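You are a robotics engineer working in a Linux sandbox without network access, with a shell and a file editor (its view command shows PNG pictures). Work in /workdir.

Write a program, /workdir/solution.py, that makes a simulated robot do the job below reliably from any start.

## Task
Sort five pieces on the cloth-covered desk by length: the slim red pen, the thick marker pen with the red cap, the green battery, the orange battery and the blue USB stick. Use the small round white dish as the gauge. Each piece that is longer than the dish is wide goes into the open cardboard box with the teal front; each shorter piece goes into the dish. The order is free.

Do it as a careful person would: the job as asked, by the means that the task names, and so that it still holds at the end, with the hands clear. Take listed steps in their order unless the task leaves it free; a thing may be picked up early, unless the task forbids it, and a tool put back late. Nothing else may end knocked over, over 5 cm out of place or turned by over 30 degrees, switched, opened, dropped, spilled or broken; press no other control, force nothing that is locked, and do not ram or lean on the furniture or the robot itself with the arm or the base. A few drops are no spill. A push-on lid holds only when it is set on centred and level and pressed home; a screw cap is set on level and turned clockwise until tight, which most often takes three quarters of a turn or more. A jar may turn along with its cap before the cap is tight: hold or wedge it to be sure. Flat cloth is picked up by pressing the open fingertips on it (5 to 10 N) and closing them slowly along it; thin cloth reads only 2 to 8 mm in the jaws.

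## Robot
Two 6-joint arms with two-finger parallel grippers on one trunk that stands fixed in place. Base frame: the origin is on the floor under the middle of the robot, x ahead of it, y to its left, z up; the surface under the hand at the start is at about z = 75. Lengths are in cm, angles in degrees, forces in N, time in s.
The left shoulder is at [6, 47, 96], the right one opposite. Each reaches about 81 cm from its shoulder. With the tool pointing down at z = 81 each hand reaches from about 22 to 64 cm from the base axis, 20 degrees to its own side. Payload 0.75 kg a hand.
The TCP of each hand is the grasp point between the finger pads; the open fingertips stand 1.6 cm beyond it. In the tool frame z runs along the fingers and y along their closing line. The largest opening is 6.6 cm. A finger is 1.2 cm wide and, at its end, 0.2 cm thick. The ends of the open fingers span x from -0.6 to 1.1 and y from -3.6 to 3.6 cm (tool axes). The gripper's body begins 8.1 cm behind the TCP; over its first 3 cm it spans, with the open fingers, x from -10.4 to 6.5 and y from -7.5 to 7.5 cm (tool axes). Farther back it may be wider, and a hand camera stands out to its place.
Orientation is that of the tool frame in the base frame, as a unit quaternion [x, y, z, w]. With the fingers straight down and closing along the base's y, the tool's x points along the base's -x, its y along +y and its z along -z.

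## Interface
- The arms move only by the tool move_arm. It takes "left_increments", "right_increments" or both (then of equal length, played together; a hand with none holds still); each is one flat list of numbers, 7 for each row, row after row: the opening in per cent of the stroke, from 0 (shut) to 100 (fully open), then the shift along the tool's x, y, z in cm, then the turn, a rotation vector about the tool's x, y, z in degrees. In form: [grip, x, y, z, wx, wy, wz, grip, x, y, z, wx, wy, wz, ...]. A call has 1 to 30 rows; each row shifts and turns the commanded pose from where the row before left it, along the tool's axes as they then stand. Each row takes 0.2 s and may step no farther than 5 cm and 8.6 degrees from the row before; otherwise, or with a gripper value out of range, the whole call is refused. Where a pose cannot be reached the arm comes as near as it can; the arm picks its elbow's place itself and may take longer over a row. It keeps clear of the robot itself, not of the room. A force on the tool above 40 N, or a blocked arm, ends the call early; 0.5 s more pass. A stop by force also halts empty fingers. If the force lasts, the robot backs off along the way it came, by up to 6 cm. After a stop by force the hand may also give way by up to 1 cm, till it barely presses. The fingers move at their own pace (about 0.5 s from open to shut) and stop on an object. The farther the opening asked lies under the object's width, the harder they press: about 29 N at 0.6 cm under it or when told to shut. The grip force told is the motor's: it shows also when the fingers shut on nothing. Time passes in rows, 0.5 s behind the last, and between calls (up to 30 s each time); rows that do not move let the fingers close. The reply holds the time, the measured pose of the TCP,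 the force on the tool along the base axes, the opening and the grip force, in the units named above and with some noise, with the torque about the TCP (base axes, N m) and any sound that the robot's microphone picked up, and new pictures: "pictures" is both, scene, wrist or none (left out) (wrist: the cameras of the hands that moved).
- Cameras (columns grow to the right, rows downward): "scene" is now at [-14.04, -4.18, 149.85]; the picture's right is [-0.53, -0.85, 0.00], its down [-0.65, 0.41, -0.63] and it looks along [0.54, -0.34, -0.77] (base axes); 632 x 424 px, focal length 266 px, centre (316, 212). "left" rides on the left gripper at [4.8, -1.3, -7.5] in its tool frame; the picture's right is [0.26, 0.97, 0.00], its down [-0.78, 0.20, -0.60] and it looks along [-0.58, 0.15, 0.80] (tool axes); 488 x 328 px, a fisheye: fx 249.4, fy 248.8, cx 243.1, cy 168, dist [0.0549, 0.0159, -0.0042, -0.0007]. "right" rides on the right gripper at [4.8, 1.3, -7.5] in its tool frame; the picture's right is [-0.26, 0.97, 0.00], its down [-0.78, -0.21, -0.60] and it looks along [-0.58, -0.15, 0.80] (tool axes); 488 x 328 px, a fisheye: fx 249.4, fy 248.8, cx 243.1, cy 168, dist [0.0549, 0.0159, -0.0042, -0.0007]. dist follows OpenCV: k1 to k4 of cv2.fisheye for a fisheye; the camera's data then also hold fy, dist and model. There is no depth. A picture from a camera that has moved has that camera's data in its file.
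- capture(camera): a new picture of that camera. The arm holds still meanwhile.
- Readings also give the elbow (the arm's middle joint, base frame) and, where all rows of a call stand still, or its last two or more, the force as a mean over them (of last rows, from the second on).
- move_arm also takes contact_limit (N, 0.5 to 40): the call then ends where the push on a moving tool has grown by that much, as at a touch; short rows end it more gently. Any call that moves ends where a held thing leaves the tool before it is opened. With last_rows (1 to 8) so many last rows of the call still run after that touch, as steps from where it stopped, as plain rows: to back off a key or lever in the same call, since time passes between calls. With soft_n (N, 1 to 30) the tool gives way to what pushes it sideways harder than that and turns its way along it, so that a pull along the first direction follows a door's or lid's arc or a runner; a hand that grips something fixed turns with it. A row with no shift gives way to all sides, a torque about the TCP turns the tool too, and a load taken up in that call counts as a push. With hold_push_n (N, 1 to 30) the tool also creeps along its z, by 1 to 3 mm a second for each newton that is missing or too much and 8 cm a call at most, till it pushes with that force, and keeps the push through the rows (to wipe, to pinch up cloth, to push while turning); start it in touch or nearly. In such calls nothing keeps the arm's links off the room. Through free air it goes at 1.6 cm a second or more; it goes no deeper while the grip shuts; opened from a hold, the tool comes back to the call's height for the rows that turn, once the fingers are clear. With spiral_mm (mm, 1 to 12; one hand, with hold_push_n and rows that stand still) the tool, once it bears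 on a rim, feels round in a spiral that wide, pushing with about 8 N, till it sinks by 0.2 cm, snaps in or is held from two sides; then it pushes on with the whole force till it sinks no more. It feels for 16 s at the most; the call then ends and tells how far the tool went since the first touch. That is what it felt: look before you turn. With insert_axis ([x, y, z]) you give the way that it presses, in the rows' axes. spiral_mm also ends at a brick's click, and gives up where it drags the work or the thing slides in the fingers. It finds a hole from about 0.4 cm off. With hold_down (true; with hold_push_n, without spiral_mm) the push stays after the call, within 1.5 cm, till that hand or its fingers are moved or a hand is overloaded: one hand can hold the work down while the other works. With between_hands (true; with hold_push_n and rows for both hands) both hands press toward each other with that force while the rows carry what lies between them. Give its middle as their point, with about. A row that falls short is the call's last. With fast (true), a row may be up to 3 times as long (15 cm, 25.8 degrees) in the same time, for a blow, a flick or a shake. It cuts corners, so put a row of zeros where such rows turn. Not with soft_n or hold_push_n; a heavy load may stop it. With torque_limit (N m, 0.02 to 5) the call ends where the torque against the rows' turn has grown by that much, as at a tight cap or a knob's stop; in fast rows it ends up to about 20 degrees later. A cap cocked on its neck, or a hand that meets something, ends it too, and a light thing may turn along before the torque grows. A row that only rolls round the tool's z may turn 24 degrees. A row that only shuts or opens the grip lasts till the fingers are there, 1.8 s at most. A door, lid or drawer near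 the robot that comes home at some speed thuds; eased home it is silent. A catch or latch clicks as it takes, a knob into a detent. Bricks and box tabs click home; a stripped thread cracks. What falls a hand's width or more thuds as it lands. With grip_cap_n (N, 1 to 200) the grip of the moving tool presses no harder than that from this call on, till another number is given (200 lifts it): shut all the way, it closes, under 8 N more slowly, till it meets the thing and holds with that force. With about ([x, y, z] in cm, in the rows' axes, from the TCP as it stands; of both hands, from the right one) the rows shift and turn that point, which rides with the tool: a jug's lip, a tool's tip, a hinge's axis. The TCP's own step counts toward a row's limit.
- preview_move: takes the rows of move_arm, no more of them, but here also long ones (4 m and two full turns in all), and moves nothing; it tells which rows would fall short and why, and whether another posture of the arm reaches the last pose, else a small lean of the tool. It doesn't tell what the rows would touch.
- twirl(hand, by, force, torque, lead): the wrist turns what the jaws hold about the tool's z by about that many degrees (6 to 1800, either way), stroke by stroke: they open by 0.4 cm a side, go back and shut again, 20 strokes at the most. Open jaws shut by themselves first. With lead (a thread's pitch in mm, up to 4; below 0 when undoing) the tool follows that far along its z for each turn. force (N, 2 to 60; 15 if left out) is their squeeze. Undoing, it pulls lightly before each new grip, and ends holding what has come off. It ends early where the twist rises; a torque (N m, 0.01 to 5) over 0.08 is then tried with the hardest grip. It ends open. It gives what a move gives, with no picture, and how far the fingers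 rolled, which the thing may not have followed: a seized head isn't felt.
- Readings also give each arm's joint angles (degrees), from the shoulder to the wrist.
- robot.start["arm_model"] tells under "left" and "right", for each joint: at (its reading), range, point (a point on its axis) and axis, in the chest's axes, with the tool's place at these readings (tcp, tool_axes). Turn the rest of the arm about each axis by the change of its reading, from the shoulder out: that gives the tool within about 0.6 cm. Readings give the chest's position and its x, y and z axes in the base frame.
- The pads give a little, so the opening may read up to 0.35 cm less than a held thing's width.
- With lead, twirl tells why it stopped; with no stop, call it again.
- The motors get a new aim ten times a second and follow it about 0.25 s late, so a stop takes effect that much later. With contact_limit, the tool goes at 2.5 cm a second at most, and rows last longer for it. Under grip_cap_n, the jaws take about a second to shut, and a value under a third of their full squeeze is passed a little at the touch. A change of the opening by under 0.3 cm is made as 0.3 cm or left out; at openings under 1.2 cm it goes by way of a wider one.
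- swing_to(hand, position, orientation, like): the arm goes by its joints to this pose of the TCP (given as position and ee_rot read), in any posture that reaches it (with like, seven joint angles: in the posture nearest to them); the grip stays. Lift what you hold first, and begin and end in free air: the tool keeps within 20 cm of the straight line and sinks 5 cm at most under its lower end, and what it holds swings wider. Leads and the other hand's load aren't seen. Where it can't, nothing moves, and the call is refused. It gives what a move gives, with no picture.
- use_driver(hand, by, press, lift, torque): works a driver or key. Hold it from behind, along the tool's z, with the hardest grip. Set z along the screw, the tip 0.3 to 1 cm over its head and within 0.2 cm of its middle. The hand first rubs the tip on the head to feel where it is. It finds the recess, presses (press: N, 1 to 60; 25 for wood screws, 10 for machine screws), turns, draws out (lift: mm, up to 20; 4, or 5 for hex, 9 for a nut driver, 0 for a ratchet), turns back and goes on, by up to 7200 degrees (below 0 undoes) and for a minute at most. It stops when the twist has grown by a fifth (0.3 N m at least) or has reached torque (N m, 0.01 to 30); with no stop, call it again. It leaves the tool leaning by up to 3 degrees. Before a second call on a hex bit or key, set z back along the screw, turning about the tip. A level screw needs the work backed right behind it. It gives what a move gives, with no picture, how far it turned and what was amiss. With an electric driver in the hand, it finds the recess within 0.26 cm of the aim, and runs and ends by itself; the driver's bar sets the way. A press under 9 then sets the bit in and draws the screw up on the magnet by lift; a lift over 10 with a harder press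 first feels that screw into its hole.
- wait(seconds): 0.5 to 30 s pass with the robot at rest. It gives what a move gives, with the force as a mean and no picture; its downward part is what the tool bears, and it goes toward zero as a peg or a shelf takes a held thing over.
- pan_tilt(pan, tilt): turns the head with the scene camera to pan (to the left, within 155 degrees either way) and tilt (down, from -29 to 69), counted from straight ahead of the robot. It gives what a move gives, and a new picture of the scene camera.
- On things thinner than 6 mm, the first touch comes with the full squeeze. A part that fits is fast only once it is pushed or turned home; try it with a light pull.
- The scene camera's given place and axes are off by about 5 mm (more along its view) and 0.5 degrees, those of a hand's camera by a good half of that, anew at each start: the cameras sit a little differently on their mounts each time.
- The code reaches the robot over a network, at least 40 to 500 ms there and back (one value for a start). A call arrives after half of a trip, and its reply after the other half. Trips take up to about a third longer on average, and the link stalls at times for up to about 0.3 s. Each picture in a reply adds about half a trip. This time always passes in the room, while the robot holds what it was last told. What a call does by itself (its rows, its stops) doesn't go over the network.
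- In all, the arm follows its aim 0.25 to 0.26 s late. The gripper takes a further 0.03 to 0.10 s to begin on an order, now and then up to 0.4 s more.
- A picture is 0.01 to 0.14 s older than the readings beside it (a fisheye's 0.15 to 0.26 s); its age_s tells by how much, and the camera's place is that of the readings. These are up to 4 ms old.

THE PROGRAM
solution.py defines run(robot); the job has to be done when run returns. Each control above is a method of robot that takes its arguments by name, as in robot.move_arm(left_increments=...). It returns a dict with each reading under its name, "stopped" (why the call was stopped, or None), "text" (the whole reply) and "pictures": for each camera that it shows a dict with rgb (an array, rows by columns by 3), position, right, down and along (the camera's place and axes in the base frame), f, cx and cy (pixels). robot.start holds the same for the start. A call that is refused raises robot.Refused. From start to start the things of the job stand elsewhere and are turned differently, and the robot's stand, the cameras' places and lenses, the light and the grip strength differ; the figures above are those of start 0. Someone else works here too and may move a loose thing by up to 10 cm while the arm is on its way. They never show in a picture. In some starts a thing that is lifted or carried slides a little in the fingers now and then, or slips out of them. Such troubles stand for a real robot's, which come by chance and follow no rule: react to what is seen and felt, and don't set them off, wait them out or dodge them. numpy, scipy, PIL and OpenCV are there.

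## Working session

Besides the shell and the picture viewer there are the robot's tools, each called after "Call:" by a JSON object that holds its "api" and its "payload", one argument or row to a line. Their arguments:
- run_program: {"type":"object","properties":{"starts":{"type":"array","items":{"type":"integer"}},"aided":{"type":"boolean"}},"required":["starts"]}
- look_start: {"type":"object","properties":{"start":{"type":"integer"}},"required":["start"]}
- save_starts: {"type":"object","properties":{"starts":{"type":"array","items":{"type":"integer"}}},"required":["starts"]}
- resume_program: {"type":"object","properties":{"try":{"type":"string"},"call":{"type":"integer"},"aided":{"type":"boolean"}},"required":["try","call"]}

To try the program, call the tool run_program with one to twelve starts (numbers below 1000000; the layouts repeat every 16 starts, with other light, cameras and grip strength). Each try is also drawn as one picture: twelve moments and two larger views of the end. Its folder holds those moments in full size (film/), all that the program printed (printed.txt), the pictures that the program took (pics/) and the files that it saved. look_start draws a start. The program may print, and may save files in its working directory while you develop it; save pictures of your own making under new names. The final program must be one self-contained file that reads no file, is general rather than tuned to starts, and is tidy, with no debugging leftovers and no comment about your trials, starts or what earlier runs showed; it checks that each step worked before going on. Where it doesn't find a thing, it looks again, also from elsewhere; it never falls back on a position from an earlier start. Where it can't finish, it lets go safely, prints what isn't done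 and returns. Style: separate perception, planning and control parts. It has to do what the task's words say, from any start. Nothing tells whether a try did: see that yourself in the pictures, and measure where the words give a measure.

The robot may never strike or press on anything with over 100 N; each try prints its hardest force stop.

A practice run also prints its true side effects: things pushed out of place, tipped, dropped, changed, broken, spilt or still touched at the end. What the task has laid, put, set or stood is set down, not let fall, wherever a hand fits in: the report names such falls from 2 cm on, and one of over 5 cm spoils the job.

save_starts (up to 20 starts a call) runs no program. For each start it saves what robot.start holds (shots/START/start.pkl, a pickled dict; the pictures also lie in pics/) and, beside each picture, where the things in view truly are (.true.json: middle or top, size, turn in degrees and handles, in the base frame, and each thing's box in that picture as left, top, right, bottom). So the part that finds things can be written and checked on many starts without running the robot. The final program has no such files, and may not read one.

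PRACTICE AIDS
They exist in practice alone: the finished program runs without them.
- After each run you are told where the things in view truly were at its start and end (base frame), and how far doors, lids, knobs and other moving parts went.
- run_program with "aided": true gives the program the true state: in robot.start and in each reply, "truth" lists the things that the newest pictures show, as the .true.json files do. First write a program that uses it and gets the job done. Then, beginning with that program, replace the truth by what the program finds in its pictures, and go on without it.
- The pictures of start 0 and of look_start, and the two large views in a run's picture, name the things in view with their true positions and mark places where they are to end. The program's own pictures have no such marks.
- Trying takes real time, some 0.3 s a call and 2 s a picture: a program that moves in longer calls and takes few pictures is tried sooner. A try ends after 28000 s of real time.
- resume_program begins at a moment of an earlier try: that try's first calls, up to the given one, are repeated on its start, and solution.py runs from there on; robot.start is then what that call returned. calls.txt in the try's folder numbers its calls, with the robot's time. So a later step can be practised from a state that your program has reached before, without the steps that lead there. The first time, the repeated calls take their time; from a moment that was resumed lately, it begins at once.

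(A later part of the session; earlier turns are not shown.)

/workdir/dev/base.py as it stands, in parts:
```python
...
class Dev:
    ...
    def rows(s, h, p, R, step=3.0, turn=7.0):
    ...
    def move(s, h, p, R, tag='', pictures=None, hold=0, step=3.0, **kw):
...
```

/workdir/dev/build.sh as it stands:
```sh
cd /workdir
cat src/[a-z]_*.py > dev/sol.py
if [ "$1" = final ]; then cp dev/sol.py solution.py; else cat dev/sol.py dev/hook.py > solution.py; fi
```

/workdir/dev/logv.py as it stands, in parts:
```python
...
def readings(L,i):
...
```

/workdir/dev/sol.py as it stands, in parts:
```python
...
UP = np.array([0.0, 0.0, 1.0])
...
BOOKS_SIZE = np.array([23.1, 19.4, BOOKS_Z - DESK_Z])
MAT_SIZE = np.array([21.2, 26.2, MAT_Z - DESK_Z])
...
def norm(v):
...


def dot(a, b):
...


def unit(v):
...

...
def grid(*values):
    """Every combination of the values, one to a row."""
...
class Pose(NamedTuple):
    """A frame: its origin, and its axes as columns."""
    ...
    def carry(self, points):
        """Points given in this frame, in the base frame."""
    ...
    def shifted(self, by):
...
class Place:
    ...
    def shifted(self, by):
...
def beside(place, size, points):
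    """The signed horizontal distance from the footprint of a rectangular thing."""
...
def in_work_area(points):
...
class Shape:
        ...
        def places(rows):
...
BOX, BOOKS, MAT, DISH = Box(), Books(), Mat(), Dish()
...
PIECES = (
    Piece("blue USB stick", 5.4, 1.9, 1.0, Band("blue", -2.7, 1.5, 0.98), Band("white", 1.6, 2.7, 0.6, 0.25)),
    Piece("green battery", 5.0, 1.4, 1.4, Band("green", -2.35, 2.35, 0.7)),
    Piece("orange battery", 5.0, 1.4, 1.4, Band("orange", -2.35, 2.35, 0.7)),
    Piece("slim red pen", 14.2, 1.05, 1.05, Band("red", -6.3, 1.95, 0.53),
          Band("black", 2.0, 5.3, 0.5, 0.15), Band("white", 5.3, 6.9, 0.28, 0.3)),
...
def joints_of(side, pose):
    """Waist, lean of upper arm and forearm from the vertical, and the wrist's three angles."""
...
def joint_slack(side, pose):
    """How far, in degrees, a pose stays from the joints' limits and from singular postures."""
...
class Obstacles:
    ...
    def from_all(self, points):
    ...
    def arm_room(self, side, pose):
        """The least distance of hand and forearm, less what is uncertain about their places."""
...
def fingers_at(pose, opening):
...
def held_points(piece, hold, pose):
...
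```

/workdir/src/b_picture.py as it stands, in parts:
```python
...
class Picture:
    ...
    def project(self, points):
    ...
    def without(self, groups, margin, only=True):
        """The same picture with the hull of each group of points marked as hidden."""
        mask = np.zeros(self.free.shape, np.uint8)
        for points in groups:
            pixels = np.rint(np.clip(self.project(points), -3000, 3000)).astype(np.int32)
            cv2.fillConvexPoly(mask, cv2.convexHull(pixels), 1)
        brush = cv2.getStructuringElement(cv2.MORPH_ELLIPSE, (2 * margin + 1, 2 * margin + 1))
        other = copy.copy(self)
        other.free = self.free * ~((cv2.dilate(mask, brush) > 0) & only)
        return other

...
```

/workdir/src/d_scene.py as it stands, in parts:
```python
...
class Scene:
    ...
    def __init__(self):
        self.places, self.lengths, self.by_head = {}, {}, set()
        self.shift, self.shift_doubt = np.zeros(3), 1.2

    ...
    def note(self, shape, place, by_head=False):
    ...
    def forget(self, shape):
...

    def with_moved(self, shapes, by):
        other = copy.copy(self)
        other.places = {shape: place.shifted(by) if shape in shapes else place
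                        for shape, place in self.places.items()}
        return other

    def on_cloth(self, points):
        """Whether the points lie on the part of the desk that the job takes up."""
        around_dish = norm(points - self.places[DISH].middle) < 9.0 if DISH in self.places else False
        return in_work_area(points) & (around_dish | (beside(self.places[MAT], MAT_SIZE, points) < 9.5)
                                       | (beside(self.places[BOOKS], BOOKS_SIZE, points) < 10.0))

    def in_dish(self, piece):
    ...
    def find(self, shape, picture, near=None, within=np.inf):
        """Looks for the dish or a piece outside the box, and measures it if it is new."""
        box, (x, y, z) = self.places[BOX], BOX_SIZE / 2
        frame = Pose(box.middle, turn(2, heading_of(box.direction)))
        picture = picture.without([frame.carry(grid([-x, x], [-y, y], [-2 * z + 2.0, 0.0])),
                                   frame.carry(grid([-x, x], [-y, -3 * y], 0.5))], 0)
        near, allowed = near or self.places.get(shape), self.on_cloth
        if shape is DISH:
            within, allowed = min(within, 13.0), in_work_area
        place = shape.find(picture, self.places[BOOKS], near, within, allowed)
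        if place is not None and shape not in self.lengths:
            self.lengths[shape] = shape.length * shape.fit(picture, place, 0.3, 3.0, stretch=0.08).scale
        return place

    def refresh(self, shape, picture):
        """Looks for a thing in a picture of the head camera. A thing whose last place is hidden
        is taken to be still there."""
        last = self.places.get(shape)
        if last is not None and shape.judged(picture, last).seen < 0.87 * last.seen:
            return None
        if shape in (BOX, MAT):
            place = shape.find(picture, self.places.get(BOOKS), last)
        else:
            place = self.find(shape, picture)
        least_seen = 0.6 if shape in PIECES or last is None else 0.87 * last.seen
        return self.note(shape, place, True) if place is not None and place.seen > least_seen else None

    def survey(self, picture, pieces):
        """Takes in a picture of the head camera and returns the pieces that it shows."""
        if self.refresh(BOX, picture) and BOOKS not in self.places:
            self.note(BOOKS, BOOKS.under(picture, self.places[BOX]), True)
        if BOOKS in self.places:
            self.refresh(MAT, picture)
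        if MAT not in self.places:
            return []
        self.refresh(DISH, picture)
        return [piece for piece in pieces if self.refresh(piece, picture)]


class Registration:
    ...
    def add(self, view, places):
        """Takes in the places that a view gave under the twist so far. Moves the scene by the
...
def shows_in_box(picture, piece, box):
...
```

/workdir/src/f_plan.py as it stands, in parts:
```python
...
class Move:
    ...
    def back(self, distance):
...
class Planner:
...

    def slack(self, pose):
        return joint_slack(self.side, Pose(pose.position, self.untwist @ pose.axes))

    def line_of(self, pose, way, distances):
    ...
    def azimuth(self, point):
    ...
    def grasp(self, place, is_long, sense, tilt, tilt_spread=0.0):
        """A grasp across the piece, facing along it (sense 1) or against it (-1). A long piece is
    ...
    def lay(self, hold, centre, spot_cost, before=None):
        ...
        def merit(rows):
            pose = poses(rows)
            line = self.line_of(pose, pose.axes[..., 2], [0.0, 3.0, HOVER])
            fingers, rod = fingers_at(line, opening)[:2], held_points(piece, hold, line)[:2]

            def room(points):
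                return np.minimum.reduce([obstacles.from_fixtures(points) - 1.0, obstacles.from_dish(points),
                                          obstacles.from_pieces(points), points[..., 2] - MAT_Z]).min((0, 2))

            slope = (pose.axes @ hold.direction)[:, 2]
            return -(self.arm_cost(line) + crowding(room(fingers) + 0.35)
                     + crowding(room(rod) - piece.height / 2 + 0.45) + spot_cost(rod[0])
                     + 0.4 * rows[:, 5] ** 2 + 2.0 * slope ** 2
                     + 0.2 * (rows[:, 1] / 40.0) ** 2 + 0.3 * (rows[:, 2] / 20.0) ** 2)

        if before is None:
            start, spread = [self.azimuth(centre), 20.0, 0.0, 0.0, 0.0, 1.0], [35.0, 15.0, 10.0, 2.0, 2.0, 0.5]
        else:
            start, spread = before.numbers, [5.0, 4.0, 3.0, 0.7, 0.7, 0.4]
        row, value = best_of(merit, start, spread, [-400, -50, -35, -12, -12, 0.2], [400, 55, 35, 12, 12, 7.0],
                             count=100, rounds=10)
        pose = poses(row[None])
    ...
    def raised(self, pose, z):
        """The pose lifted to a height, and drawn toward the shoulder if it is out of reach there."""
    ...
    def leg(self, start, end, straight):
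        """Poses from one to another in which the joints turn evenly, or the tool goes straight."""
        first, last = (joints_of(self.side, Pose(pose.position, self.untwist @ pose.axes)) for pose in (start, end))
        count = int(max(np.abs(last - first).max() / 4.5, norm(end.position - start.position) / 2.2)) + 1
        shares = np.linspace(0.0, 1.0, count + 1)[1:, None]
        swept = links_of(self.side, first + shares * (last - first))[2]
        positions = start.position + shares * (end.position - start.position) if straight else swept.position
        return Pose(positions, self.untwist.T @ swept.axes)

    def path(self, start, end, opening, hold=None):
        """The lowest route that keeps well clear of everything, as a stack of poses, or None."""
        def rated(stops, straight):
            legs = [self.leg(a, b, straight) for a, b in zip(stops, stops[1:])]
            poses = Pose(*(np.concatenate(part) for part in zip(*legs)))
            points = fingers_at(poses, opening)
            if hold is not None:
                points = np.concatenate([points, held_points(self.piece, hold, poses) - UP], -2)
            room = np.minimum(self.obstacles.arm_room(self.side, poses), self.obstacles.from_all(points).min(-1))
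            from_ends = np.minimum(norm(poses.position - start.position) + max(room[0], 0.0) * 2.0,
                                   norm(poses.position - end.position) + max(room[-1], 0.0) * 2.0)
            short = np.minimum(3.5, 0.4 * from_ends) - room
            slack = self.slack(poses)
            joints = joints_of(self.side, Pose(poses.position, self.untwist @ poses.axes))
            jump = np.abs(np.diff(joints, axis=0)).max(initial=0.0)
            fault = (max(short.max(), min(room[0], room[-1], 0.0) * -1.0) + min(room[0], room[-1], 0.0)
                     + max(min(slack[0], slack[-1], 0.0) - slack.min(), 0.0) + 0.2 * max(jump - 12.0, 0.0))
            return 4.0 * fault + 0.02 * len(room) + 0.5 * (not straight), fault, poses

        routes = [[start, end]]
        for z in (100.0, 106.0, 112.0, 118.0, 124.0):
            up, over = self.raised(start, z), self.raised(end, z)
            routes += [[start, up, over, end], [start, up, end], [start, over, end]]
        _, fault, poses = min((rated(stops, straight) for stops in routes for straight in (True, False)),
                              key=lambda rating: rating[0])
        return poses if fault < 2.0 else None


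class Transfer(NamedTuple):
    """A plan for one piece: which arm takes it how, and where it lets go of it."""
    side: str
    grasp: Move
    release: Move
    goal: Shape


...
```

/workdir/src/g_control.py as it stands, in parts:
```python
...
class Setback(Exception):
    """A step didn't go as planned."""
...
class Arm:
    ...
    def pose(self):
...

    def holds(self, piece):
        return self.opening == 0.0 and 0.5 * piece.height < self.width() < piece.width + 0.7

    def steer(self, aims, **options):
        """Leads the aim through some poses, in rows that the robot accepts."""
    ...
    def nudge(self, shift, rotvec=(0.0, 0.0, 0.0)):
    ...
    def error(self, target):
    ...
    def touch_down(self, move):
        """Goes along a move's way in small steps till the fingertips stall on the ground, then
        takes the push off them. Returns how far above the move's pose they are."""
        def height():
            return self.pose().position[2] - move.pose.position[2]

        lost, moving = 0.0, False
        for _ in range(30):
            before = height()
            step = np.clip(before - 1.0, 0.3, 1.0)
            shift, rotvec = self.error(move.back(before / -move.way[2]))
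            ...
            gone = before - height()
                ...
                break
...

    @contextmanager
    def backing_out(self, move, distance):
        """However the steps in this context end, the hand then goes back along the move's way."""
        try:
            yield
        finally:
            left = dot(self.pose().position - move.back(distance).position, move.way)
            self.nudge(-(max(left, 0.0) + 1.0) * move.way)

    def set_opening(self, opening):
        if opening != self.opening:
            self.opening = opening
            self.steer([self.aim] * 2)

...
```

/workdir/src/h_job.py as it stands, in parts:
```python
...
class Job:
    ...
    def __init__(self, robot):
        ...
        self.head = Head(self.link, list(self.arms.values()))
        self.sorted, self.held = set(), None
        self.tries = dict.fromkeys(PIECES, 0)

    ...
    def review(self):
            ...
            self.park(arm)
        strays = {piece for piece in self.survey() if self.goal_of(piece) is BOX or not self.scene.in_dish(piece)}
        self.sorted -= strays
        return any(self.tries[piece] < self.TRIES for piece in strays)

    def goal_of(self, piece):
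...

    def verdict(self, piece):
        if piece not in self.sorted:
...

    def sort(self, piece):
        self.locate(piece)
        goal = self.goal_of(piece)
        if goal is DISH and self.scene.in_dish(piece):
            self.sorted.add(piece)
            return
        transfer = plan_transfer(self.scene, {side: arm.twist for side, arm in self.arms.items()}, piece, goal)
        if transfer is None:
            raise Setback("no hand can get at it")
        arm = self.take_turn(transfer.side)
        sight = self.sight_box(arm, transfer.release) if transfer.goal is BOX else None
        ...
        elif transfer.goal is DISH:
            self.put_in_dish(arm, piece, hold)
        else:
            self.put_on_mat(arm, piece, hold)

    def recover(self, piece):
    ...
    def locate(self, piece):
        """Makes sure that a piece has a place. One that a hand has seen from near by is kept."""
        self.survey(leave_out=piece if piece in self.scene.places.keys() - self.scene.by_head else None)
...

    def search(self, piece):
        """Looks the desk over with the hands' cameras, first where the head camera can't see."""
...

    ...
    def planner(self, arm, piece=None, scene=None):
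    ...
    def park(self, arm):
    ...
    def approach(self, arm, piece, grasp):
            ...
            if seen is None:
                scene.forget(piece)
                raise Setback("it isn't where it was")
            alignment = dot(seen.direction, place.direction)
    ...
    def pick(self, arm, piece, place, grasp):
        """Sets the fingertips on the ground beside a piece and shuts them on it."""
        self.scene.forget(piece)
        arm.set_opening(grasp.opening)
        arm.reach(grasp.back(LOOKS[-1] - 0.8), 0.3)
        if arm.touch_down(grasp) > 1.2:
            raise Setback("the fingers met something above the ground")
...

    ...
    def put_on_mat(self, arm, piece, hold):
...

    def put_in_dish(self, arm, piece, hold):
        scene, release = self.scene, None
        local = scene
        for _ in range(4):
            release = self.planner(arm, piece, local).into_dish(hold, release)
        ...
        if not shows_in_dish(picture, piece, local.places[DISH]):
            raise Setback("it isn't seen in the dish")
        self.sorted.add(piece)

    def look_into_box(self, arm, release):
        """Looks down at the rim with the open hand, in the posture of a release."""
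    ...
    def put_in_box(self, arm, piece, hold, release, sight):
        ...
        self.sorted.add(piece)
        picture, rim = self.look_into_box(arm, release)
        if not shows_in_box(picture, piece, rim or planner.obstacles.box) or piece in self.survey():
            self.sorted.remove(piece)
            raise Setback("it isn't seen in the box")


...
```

View /workdir/v/m.png

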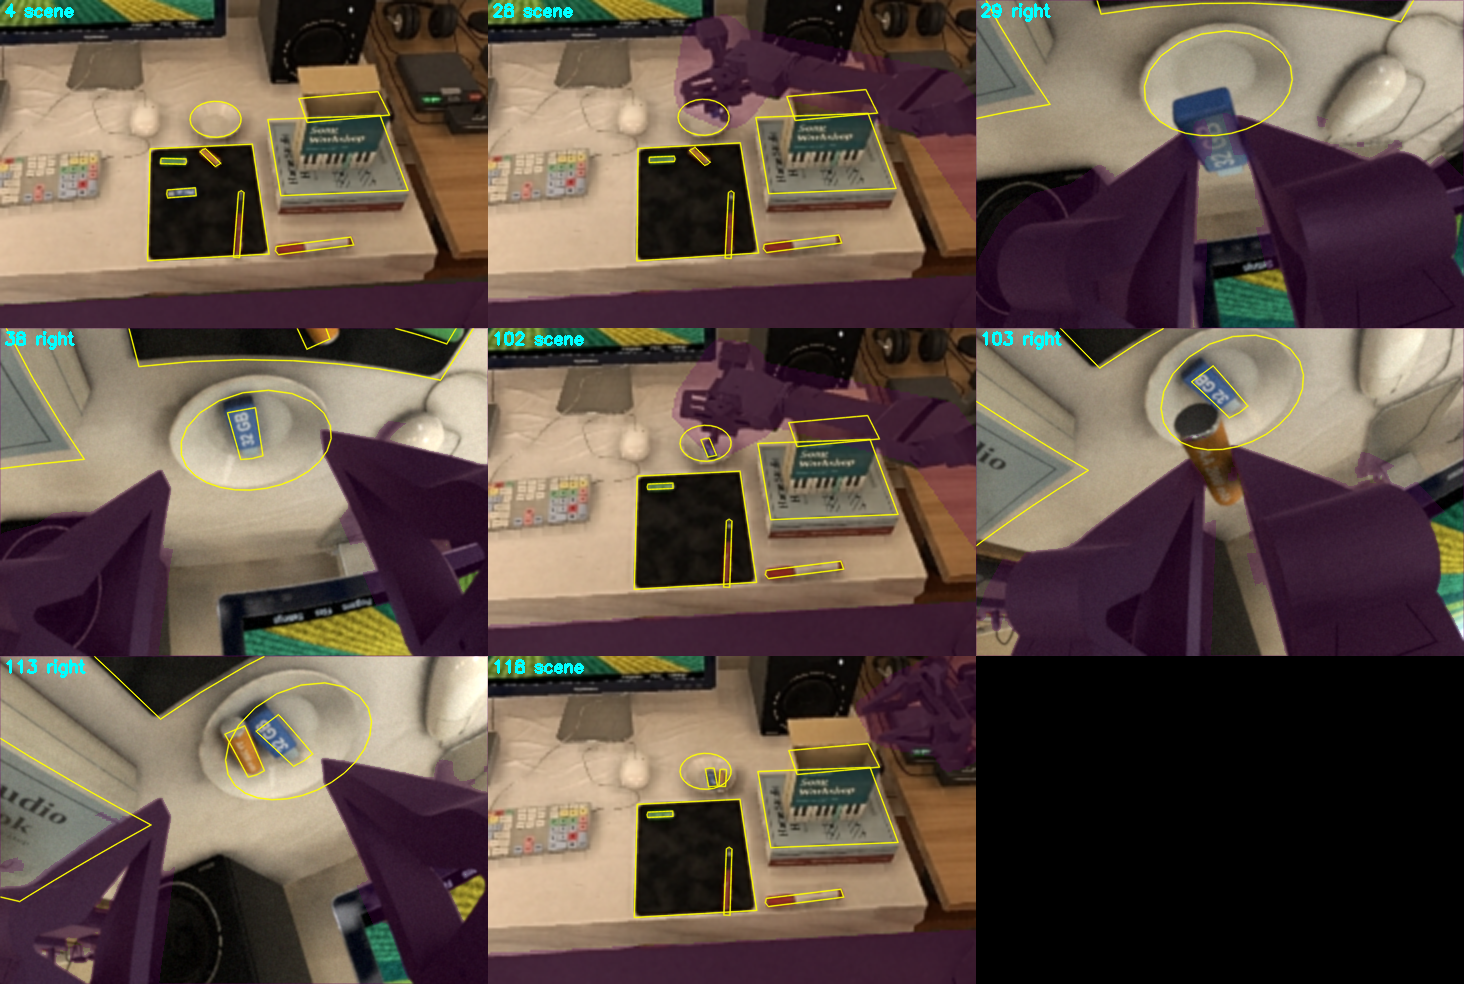

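```bash
cd /workdir; python - <<'E'
def sub(f,a,b):
    s=open(f).read(); assert s.count(a)==1,(f,a,s.count(a)); open(f,'w').write(s.replace(a,b))
def between(f,a,b,new):
    s=open(f).read(); i=s.index(a); j=s.index(b,i); open(f,'w').write(s[:i]+new+s[j:])
sub('src/b_picture.py','''            pixels = np.rint(np.clip(self.project(points), -3000, 3000)).astype(np.int32)
            cv2.fillConvexPoly(mask, cv2.convexHull(pixels), 1)
''','''            ahead = points[unit(points - self.position) @ self.axes[:, 2] > 0.15]
            if len(ahead):
                cv2.fillConvexPoly(mask, cv2.convexHull(np.rint(self.project(ahead)).astype(np.int32)), 1)
''')
f='src/d_scene.py'
sub(f,'''        picture = picture.without([frame.carry(grid([-x, x], [-y, y], [-2 * z + 2.0, 0.0])),
                                   frame.carry(grid([-x, x], [-y, -3 * y], 0.5))], 0)
''','''        picture = picture.without([frame.carry(grid([-x, 0.0, x], [-y, y], [2.0 - 2 * z, -z, 0.0])),
                                   frame.carry(grid([-x, 0.0, x], [-y, -3 * y], 0.5))], 0)
''')
sub(f,'''        self.places, self.lengths, self.by_head = {}, {}, set()
''','''        self.places, self.lengths, self.by_head, self.ruled_out = {}, {}, set(), []
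''')
sub(f,'''    def with_moved(self''','''    def rule_out(self, piece):
        """A hand found nothing at the piece's place: the head camera is no longer believed there."""
        self.ruled_out.append((piece, self.places[piece].middle))
        self.forget(piece)

    def with_moved(self''')
sub(f,'''        return in_work_area(points) & (around_dish | (beside(self.places[MAT], MAT_SIZE, points) < 9.5)
                                       | (beside(self.places[BOOKS], BOOKS_SIZE, points) < 10.0))
''','''        around_mat = beside(self.places[MAT], MAT_SIZE, points) < 9.5
        around_books = beside(self.places[BOOKS].shifted([0.0, 6.0, 0.0]), BOOKS_SIZE + [0.0, 2.0, 0.0], points) < 10.0
        return in_work_area(points) & (around_dish | around_mat | around_books)
''')
between(f,'        least_seen = ','    def survey','''        least_seen = 0.6 if shape in PIECES or last is None else 0.87 * last.seen
        if place is None or place.seen < least_seen or any(
                piece is shape and norm(middle - place.middle) < 2.5 for piece, middle in self.ruled_out):
            return None
        return self.note(shape, place, by_head=True)

''')

f='src/f_plan.py'
sub(f,'''                     + 0.2 * (rows[:, 1] / 40.0) ** 2 + 0.3 * (rows[:, 2] / 20.0) ** 2)

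        if before is None:
            start, spread = [self.azimuth(centre), 20.0, 0.0, 0.0, 0.0, 1.0], [35.0, 15.0, 10.0, 2.0, 2.0, 0.5]
        else:
            start, spread = before.numbers, [5.0, 4.0, 3.0, 0.7, 0.7, 0.4]
''','''                     + 0.2 * (rows[:, 1] / 40.0) ** 2 + 0.3 * (rows[:, 2] / 20.0) ** 2
                     + 0.1 * (((rows - start) / spread)[:, :3] ** 2).sum(1))

        if before is None:
            start, spread = [self.azimuth(centre), 20.0, 0.0, 0.0, 0.0, 1.0], [35.0, 15.0, 10.0, 2.0, 2.0, 0.5]
        else:
            start, spread = before.numbers, [4.0, 3.0, 3.0, 0.7, 0.7, 0.4]
''')
between(f,'        def rated(stops, straight):','class Transfer','''        def rated(stops, straight):
            legs = [self.leg(a, b, straight) for a, b in zip(stops, stops[1:])]
            poses = Pose(*(np.concatenate(part) for part in zip(*legs)))
            points = fingers_at(poses, opening)
            if hold is not None:
                points = np.concatenate([points, held_points(self.piece, hold, poses) - UP], -2)
            room = np.minimum(self.obstacles.arm_room(self.side, poses), self.obstacles.from_all(points).min(-1))
            slack, turns = self.slack(poses), np.diff(joints_of(self.side, self.for_motors(poses)), axis=0)
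            fault = max(min(room[0], room[-1], 1.0) - room.min(), min(slack[0], slack[-1], 0.0) - slack.min(),
                        0.2 * np.abs(turns).max(initial=0.0) - 2.4, 0.0)
            climb = 0.0 if hold is None else poses.position[:, 2].max()
            cost = (4.0 * fault + 1.5 * np.exp(-np.maximum(room, -1.0) / 0.8).sum() + 0.02 * len(room)
                    + 0.04 * climb + 0.3 * (not straight))
            return fault > 1.0, cost, poses

        routes = [[start, end]]
        for z in (94.0, 100.0, 106.0, 112.0, 118.0, 124.0):
            up, over = self.raised(start, z), self.raised(end, z)
            routes += [[start, up, over, end], [start, up, end], [start, over, end]]
        blocked, _, poses = min((rated(stops, straight) for stops in routes for straight in (True, False)),
                                key=lambda rating: rating[:2])
        return None if blocked else poses


''')
sub(f,'''    def slack(self, pose):
        return joint_slack(self.side, Pose(pose.position, self.untwist @ pose.axes))
''','''    def for_motors(self, pose):
        return Pose(pose.position, self.untwist @ pose.axes)

    def slack(self, pose):
        return joint_slack(self.side, self.for_motors(pose))
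''')
sub(f,'''joints_of(self.side, Pose(pose.position, self.untwist @ pose.axes)) for pose in (start, end))''','''joints_of(self.side, self.for_motors(pose)) for pose in (start, end))''')

f='src/g_control.py'
between(f,'        lost, moving = 0.0, False','    @contextmanager','''        stalled, moving, free_push = 0.0, False, self.push()
        for _ in range(36):
            before = height()
            step = np.clip(before - 1.0, 0.25, 0.7)
            shift, rotvec = self.error(move.back(before / -move.way[2]))
            self.nudge(0.6 * shift + move.way * step / -move.way[2], 0.4 * rotvec * (before > 1.0))
            if before - height() < 0.07:
                stalled += step
            else:
                stalled, moving, free_push = 0.0, True, min(self.push(), 7.0)
            presses = moving and stalled > 0.0 and self.push() > free_push + 9.0
            if presses or stalled > (1.5 * step if moving else 3.2) or height() < -1.2:
                break
        self.nudge(min(stalled + 0.8, 1.6) * UP)
        return height()

''')
sub(f,'''    def holds(self, piece):''','''    def push(self):
        """The upward force on the tool, with the joints' friction in it."""
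        return float(self.link.readings[f"{self.side}_ft_force"][2])

    def holds(self, piece):''')
between(f,'        """However the steps in this context','    def set_opening','''        """However the steps in this context end, the hand then goes back along the move's way.
        It first takes up the joints' sag, or it would drag along the ground."""
        try:
            yield
        finally:
            left = max(dot(self.pose().position - move.back(distance).position, move.way), 0.0)
            risen = self.aim.shifted(2.0 * UP)
            self.steer([risen, risen.shifted(-left * move.way)])

''')

f='src/h_job.py'
sub(f,'''        self.sorted, self.held = set(), None
''','''        self.sorted, self.delivered, self.held = set(), set(), None
''')
sub(f,'''        self.locate(piece)
        goal = self.goal_of(piece)
        if goal is DISH and self.scene.in_dish(piece):
            self.sorted.add(piece)
            return
''','''        if not self.locate(piece) or not self.is_astray(piece):
            self.sorted.add(piece)
            return
        goal = self.goal_of(piece)
''')
sub(f,'''        strays = {piece for piece in self.survey() if self.goal_of(piece) is BOX or not self.scene.in_dish(piece)}
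''','''        strays = set(filter(self.is_astray, self.survey()))
''')
sub(f,'''    def verdict(self, piece):''','''    def is_astray(self, piece):
        """Whether a piece that is seen outside the box lies where it shouldn't."""
        return self.goal_of(piece) is BOX or not self.scene.in_dish(piece)

    def verdict(self, piece):''')
between(f,'        """Makes sure that a piece has a place.','    def search','''        """Gives a piece a place; one that a hand has seen from near by is kept. Returns False if
        the piece was delivered and nothing speaks against that."""
        self.survey(leave_out=piece if piece in self.scene.places.keys() - self.scene.by_head else None)
        if piece not in self.scene.places:
            for arm in self.arms.values():
                self.park(arm)
            self.survey()
        if piece not in self.scene.places and piece not in self.delivered and not self.search(piece):
            self.tries[piece] += 3
            raise Setback("it can't be found")
        return piece in self.scene.places

''')
sub(f,'''                scene.forget(piece)
                raise Setback("it isn't where it was")''','''                scene.rule_out(piece)
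                raise Setback("it isn't where it was")''')
sub(f,'''        self.scene.forget(piece)
        arm.set_opening(grasp.opening)
''','''        self.scene.forget(piece)
        self.delivered.discard(piece)
        arm.set_opening(grasp.opening)
''')
sub(f,'arm.touch_down(grasp) > 1.2','arm.touch_down(grasp) > 0.75')
sub(f,'''            raise Setback("it isn't seen in the dish")
        self.sorted.add(piece)
''','''            raise Setback("it isn't seen in the dish")
''')
sub(f,'''        self.sorted.add(piece)
        picture, rim = self.look_into_box(arm, release)
        if not shows_in_box(picture, piece, rim or planner.obstacles.box) or piece in self.survey():
            self.sorted.remove(piece)
            raise Setback("it isn't seen in the box")
''','''        picture, rim = self.look_into_box(arm, release)
        if not shows_in_box(picture, piece, rim or planner.obstacles.box):
            raise Setback("it isn't seen in the box")
''')
sub(f,'''            self.put_in_dish(arm, piece, hold)
        else:
            self.put_on_mat(arm, piece, hold)
''','''            self.put_in_dish(arm, piece, hold, transfer.release)
        else:
            self.put_on_mat(arm, piece, hold)
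            return
        self.sorted.add(piece)
        self.delivered.add(piece)
''')
sub(f,'''    def put_in_dish(self, arm, piece, hold):
        scene, release = self.scene, None
        local = scene
''','''    def put_in_dish(self, arm, piece, hold, release):
        scene = local = self.scene
''')
E
sh dev/build.sh; python dev/t_plan.py 0 6 8 9 13 15 | cut -c1-150
```

```text
0 blue U r dish g0.5 1.0 0.0 -0.0 4.7 | r1.0 62 6.3 -0.8 -0.6 -0.0 1.0 | 26/115 9/90 1s
0 green  r dish g0.4 -1.0 15 -0.2 4.4 | r1.6 54 18 -5.3 -1.9 1.4 1.6 | 27/115 8/89 1s
0 orange r dish g1.0 -1.0 15 -6.5 3.6 | r1.5 63 15 -2.1 1.1 -1.3 1.5 | 24/115 25/94 1s
0 slim r r box g0.4 -1.0 0.0 -0.0 4.0 | r1.1 180 -74 -0.1 3.8 | 25/115 35/111 1s
0 thick  r box g3.4 -1.0 0.0 -0.5 2.5 | r1.2 180 -74 -0.1 3.8 | 35/115 19/111 1s
6 blue U r dish g0.6 1.0 15 -0.0 4.7 | r1.5 24 28 -0.0 -0.5 0.1 1.2 | 26/115 16/89 1s
6 green  r dish g1.3 -1.0 28 -7.2 4.1 | r1.7 8.6 28 0.8 0.3 -2.4 1.4 | 29/116 29/94 1s
6 orange r dish g0.7 1.0 28 -1.1 4.4 | r1.9 39 28 -5.3 -1.5 0.6 1.6 | 27/115 12/94 1s
6 slim r r box g0.4 1.0 0.0 0.0 4.0 | r1.1 180 -75 -0.1 3.8 | 22/115 25/111 1s
6 thick  r box g0.4 -1.0 0.0 -0.2 4.7 | r1.3 180 -74 -0.1 3.7 | 31/115 17/111 1s
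8 blue U r dish g0.5 1.0 15 0.0 4.9 | r1.0 26 20 -0.1 -0.4 0.1 1.0 | 26/115 14/89 1s
8 green  r dish g0.6 -1.0 28 -1.0 4.4 | r1.6 18 21 0.0 0.4 -2.1 1.5 | 27/115 20/89 1s
8 orange r dish g0.6 1.0 28 -0.0 4.4 | r1.6 35 25 -3.7 -1.4 2.0 1.5 | 25/115 17/89 1s
8 slim r r box g0.4 -1.0 0.0 -0.0 4.0 | r1.1 180 -74 -0.1 3.8 | 24/115 25/111 1s
8 thick  r box g0.7 1.0 0.0 -2.6 4.2 | r1.3 180 -74 -0.0 3.7 | 32/115 17/111 1s
9 blue U l dish g0.6 -1.0 15 0.0 4.9 | r1.7 -30 34 -0.2 -0.5 0.3 1.2 | 19/115 17/90 1s
9 green  l dish g0.4 1.0 15 0.0 4.4 | r2.2 -24 32 -4.6 0.8 2.2 1.5 | 20/115 18/90 1s
9 orange l dish g0.7 -1.0 28 2.2 4.4 | r1.9 -40 30 3.2 -1.4 -0.0 1.6 | 23/115 18/89 1s
9 slim r l box g0.4 -1.0 0.0 -0.0 4.0 | r1.2 9.5 -83 2.3 4.1 | 22/115 18/111 1s
9 thick  r box g0.5 -1.0 0.0 -3.1 4.4 | r1.3 180 -74 -0.1 3.7 | 22/115 29/111 1s
13 blue U l dish g0.7 -1.0 15 0.0 4.4 | r1.7 -29 34 -0.1 -0.5 0.4 1.2 | 19/115 17/90 1s
13 green  l dish g0.4 1.0 15 0.0 4.4 | r2.3 -25 33 -3.8 0.9 2.2 1.7 | 20/115 18/90 1s
13 orange l dish g0.7 1.0 28 0.0 4.4 | r2.0 -28 33 1.1 -1.4 -1.4 1.6 | 23/115 8/88 1s
13 slim r l box g0.4 -1.0 0.0 -0.1 4.0 | r1.2 9.5 -83 2.3 4.1 | 20/115 33/111 1s
13 thick  r box g0.7 -1.0 0.0 -6.7 4.0 | r1.3 180 -74 -0.1 3.7 | 22/115 31/111 1s
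15 blue U l dish g0.5 1.0 0.0 0.0 4.9 | r1.0 -62 6.5 0.4 -0.7 0.0 1.0 | 32/115 37/90 1s
15 green  l dish g0.4 1.0 15 -0.0 4.4 | r1.6 -58 17 4.6 -2.0 -1.2 1.5 | 19/115 12/89 1s
15 orange l dish g0.6 1.0 15 0.5 4.4 | r1.4 -63 19 7.8 2.1 0.9 1.2 | 24/115 7/89 1s
15 slim r r box g0.4 -1.0 0.0 0.0 4.0 | r1.1 180 -75 -0.3 3.8 | 28/115 31/111 1s
15 thick  r box g2.5 1.0 0.0 -15 2.7 | r1.3 180 -74 -0.0 3.7 | 33/115 19/111 1s
```

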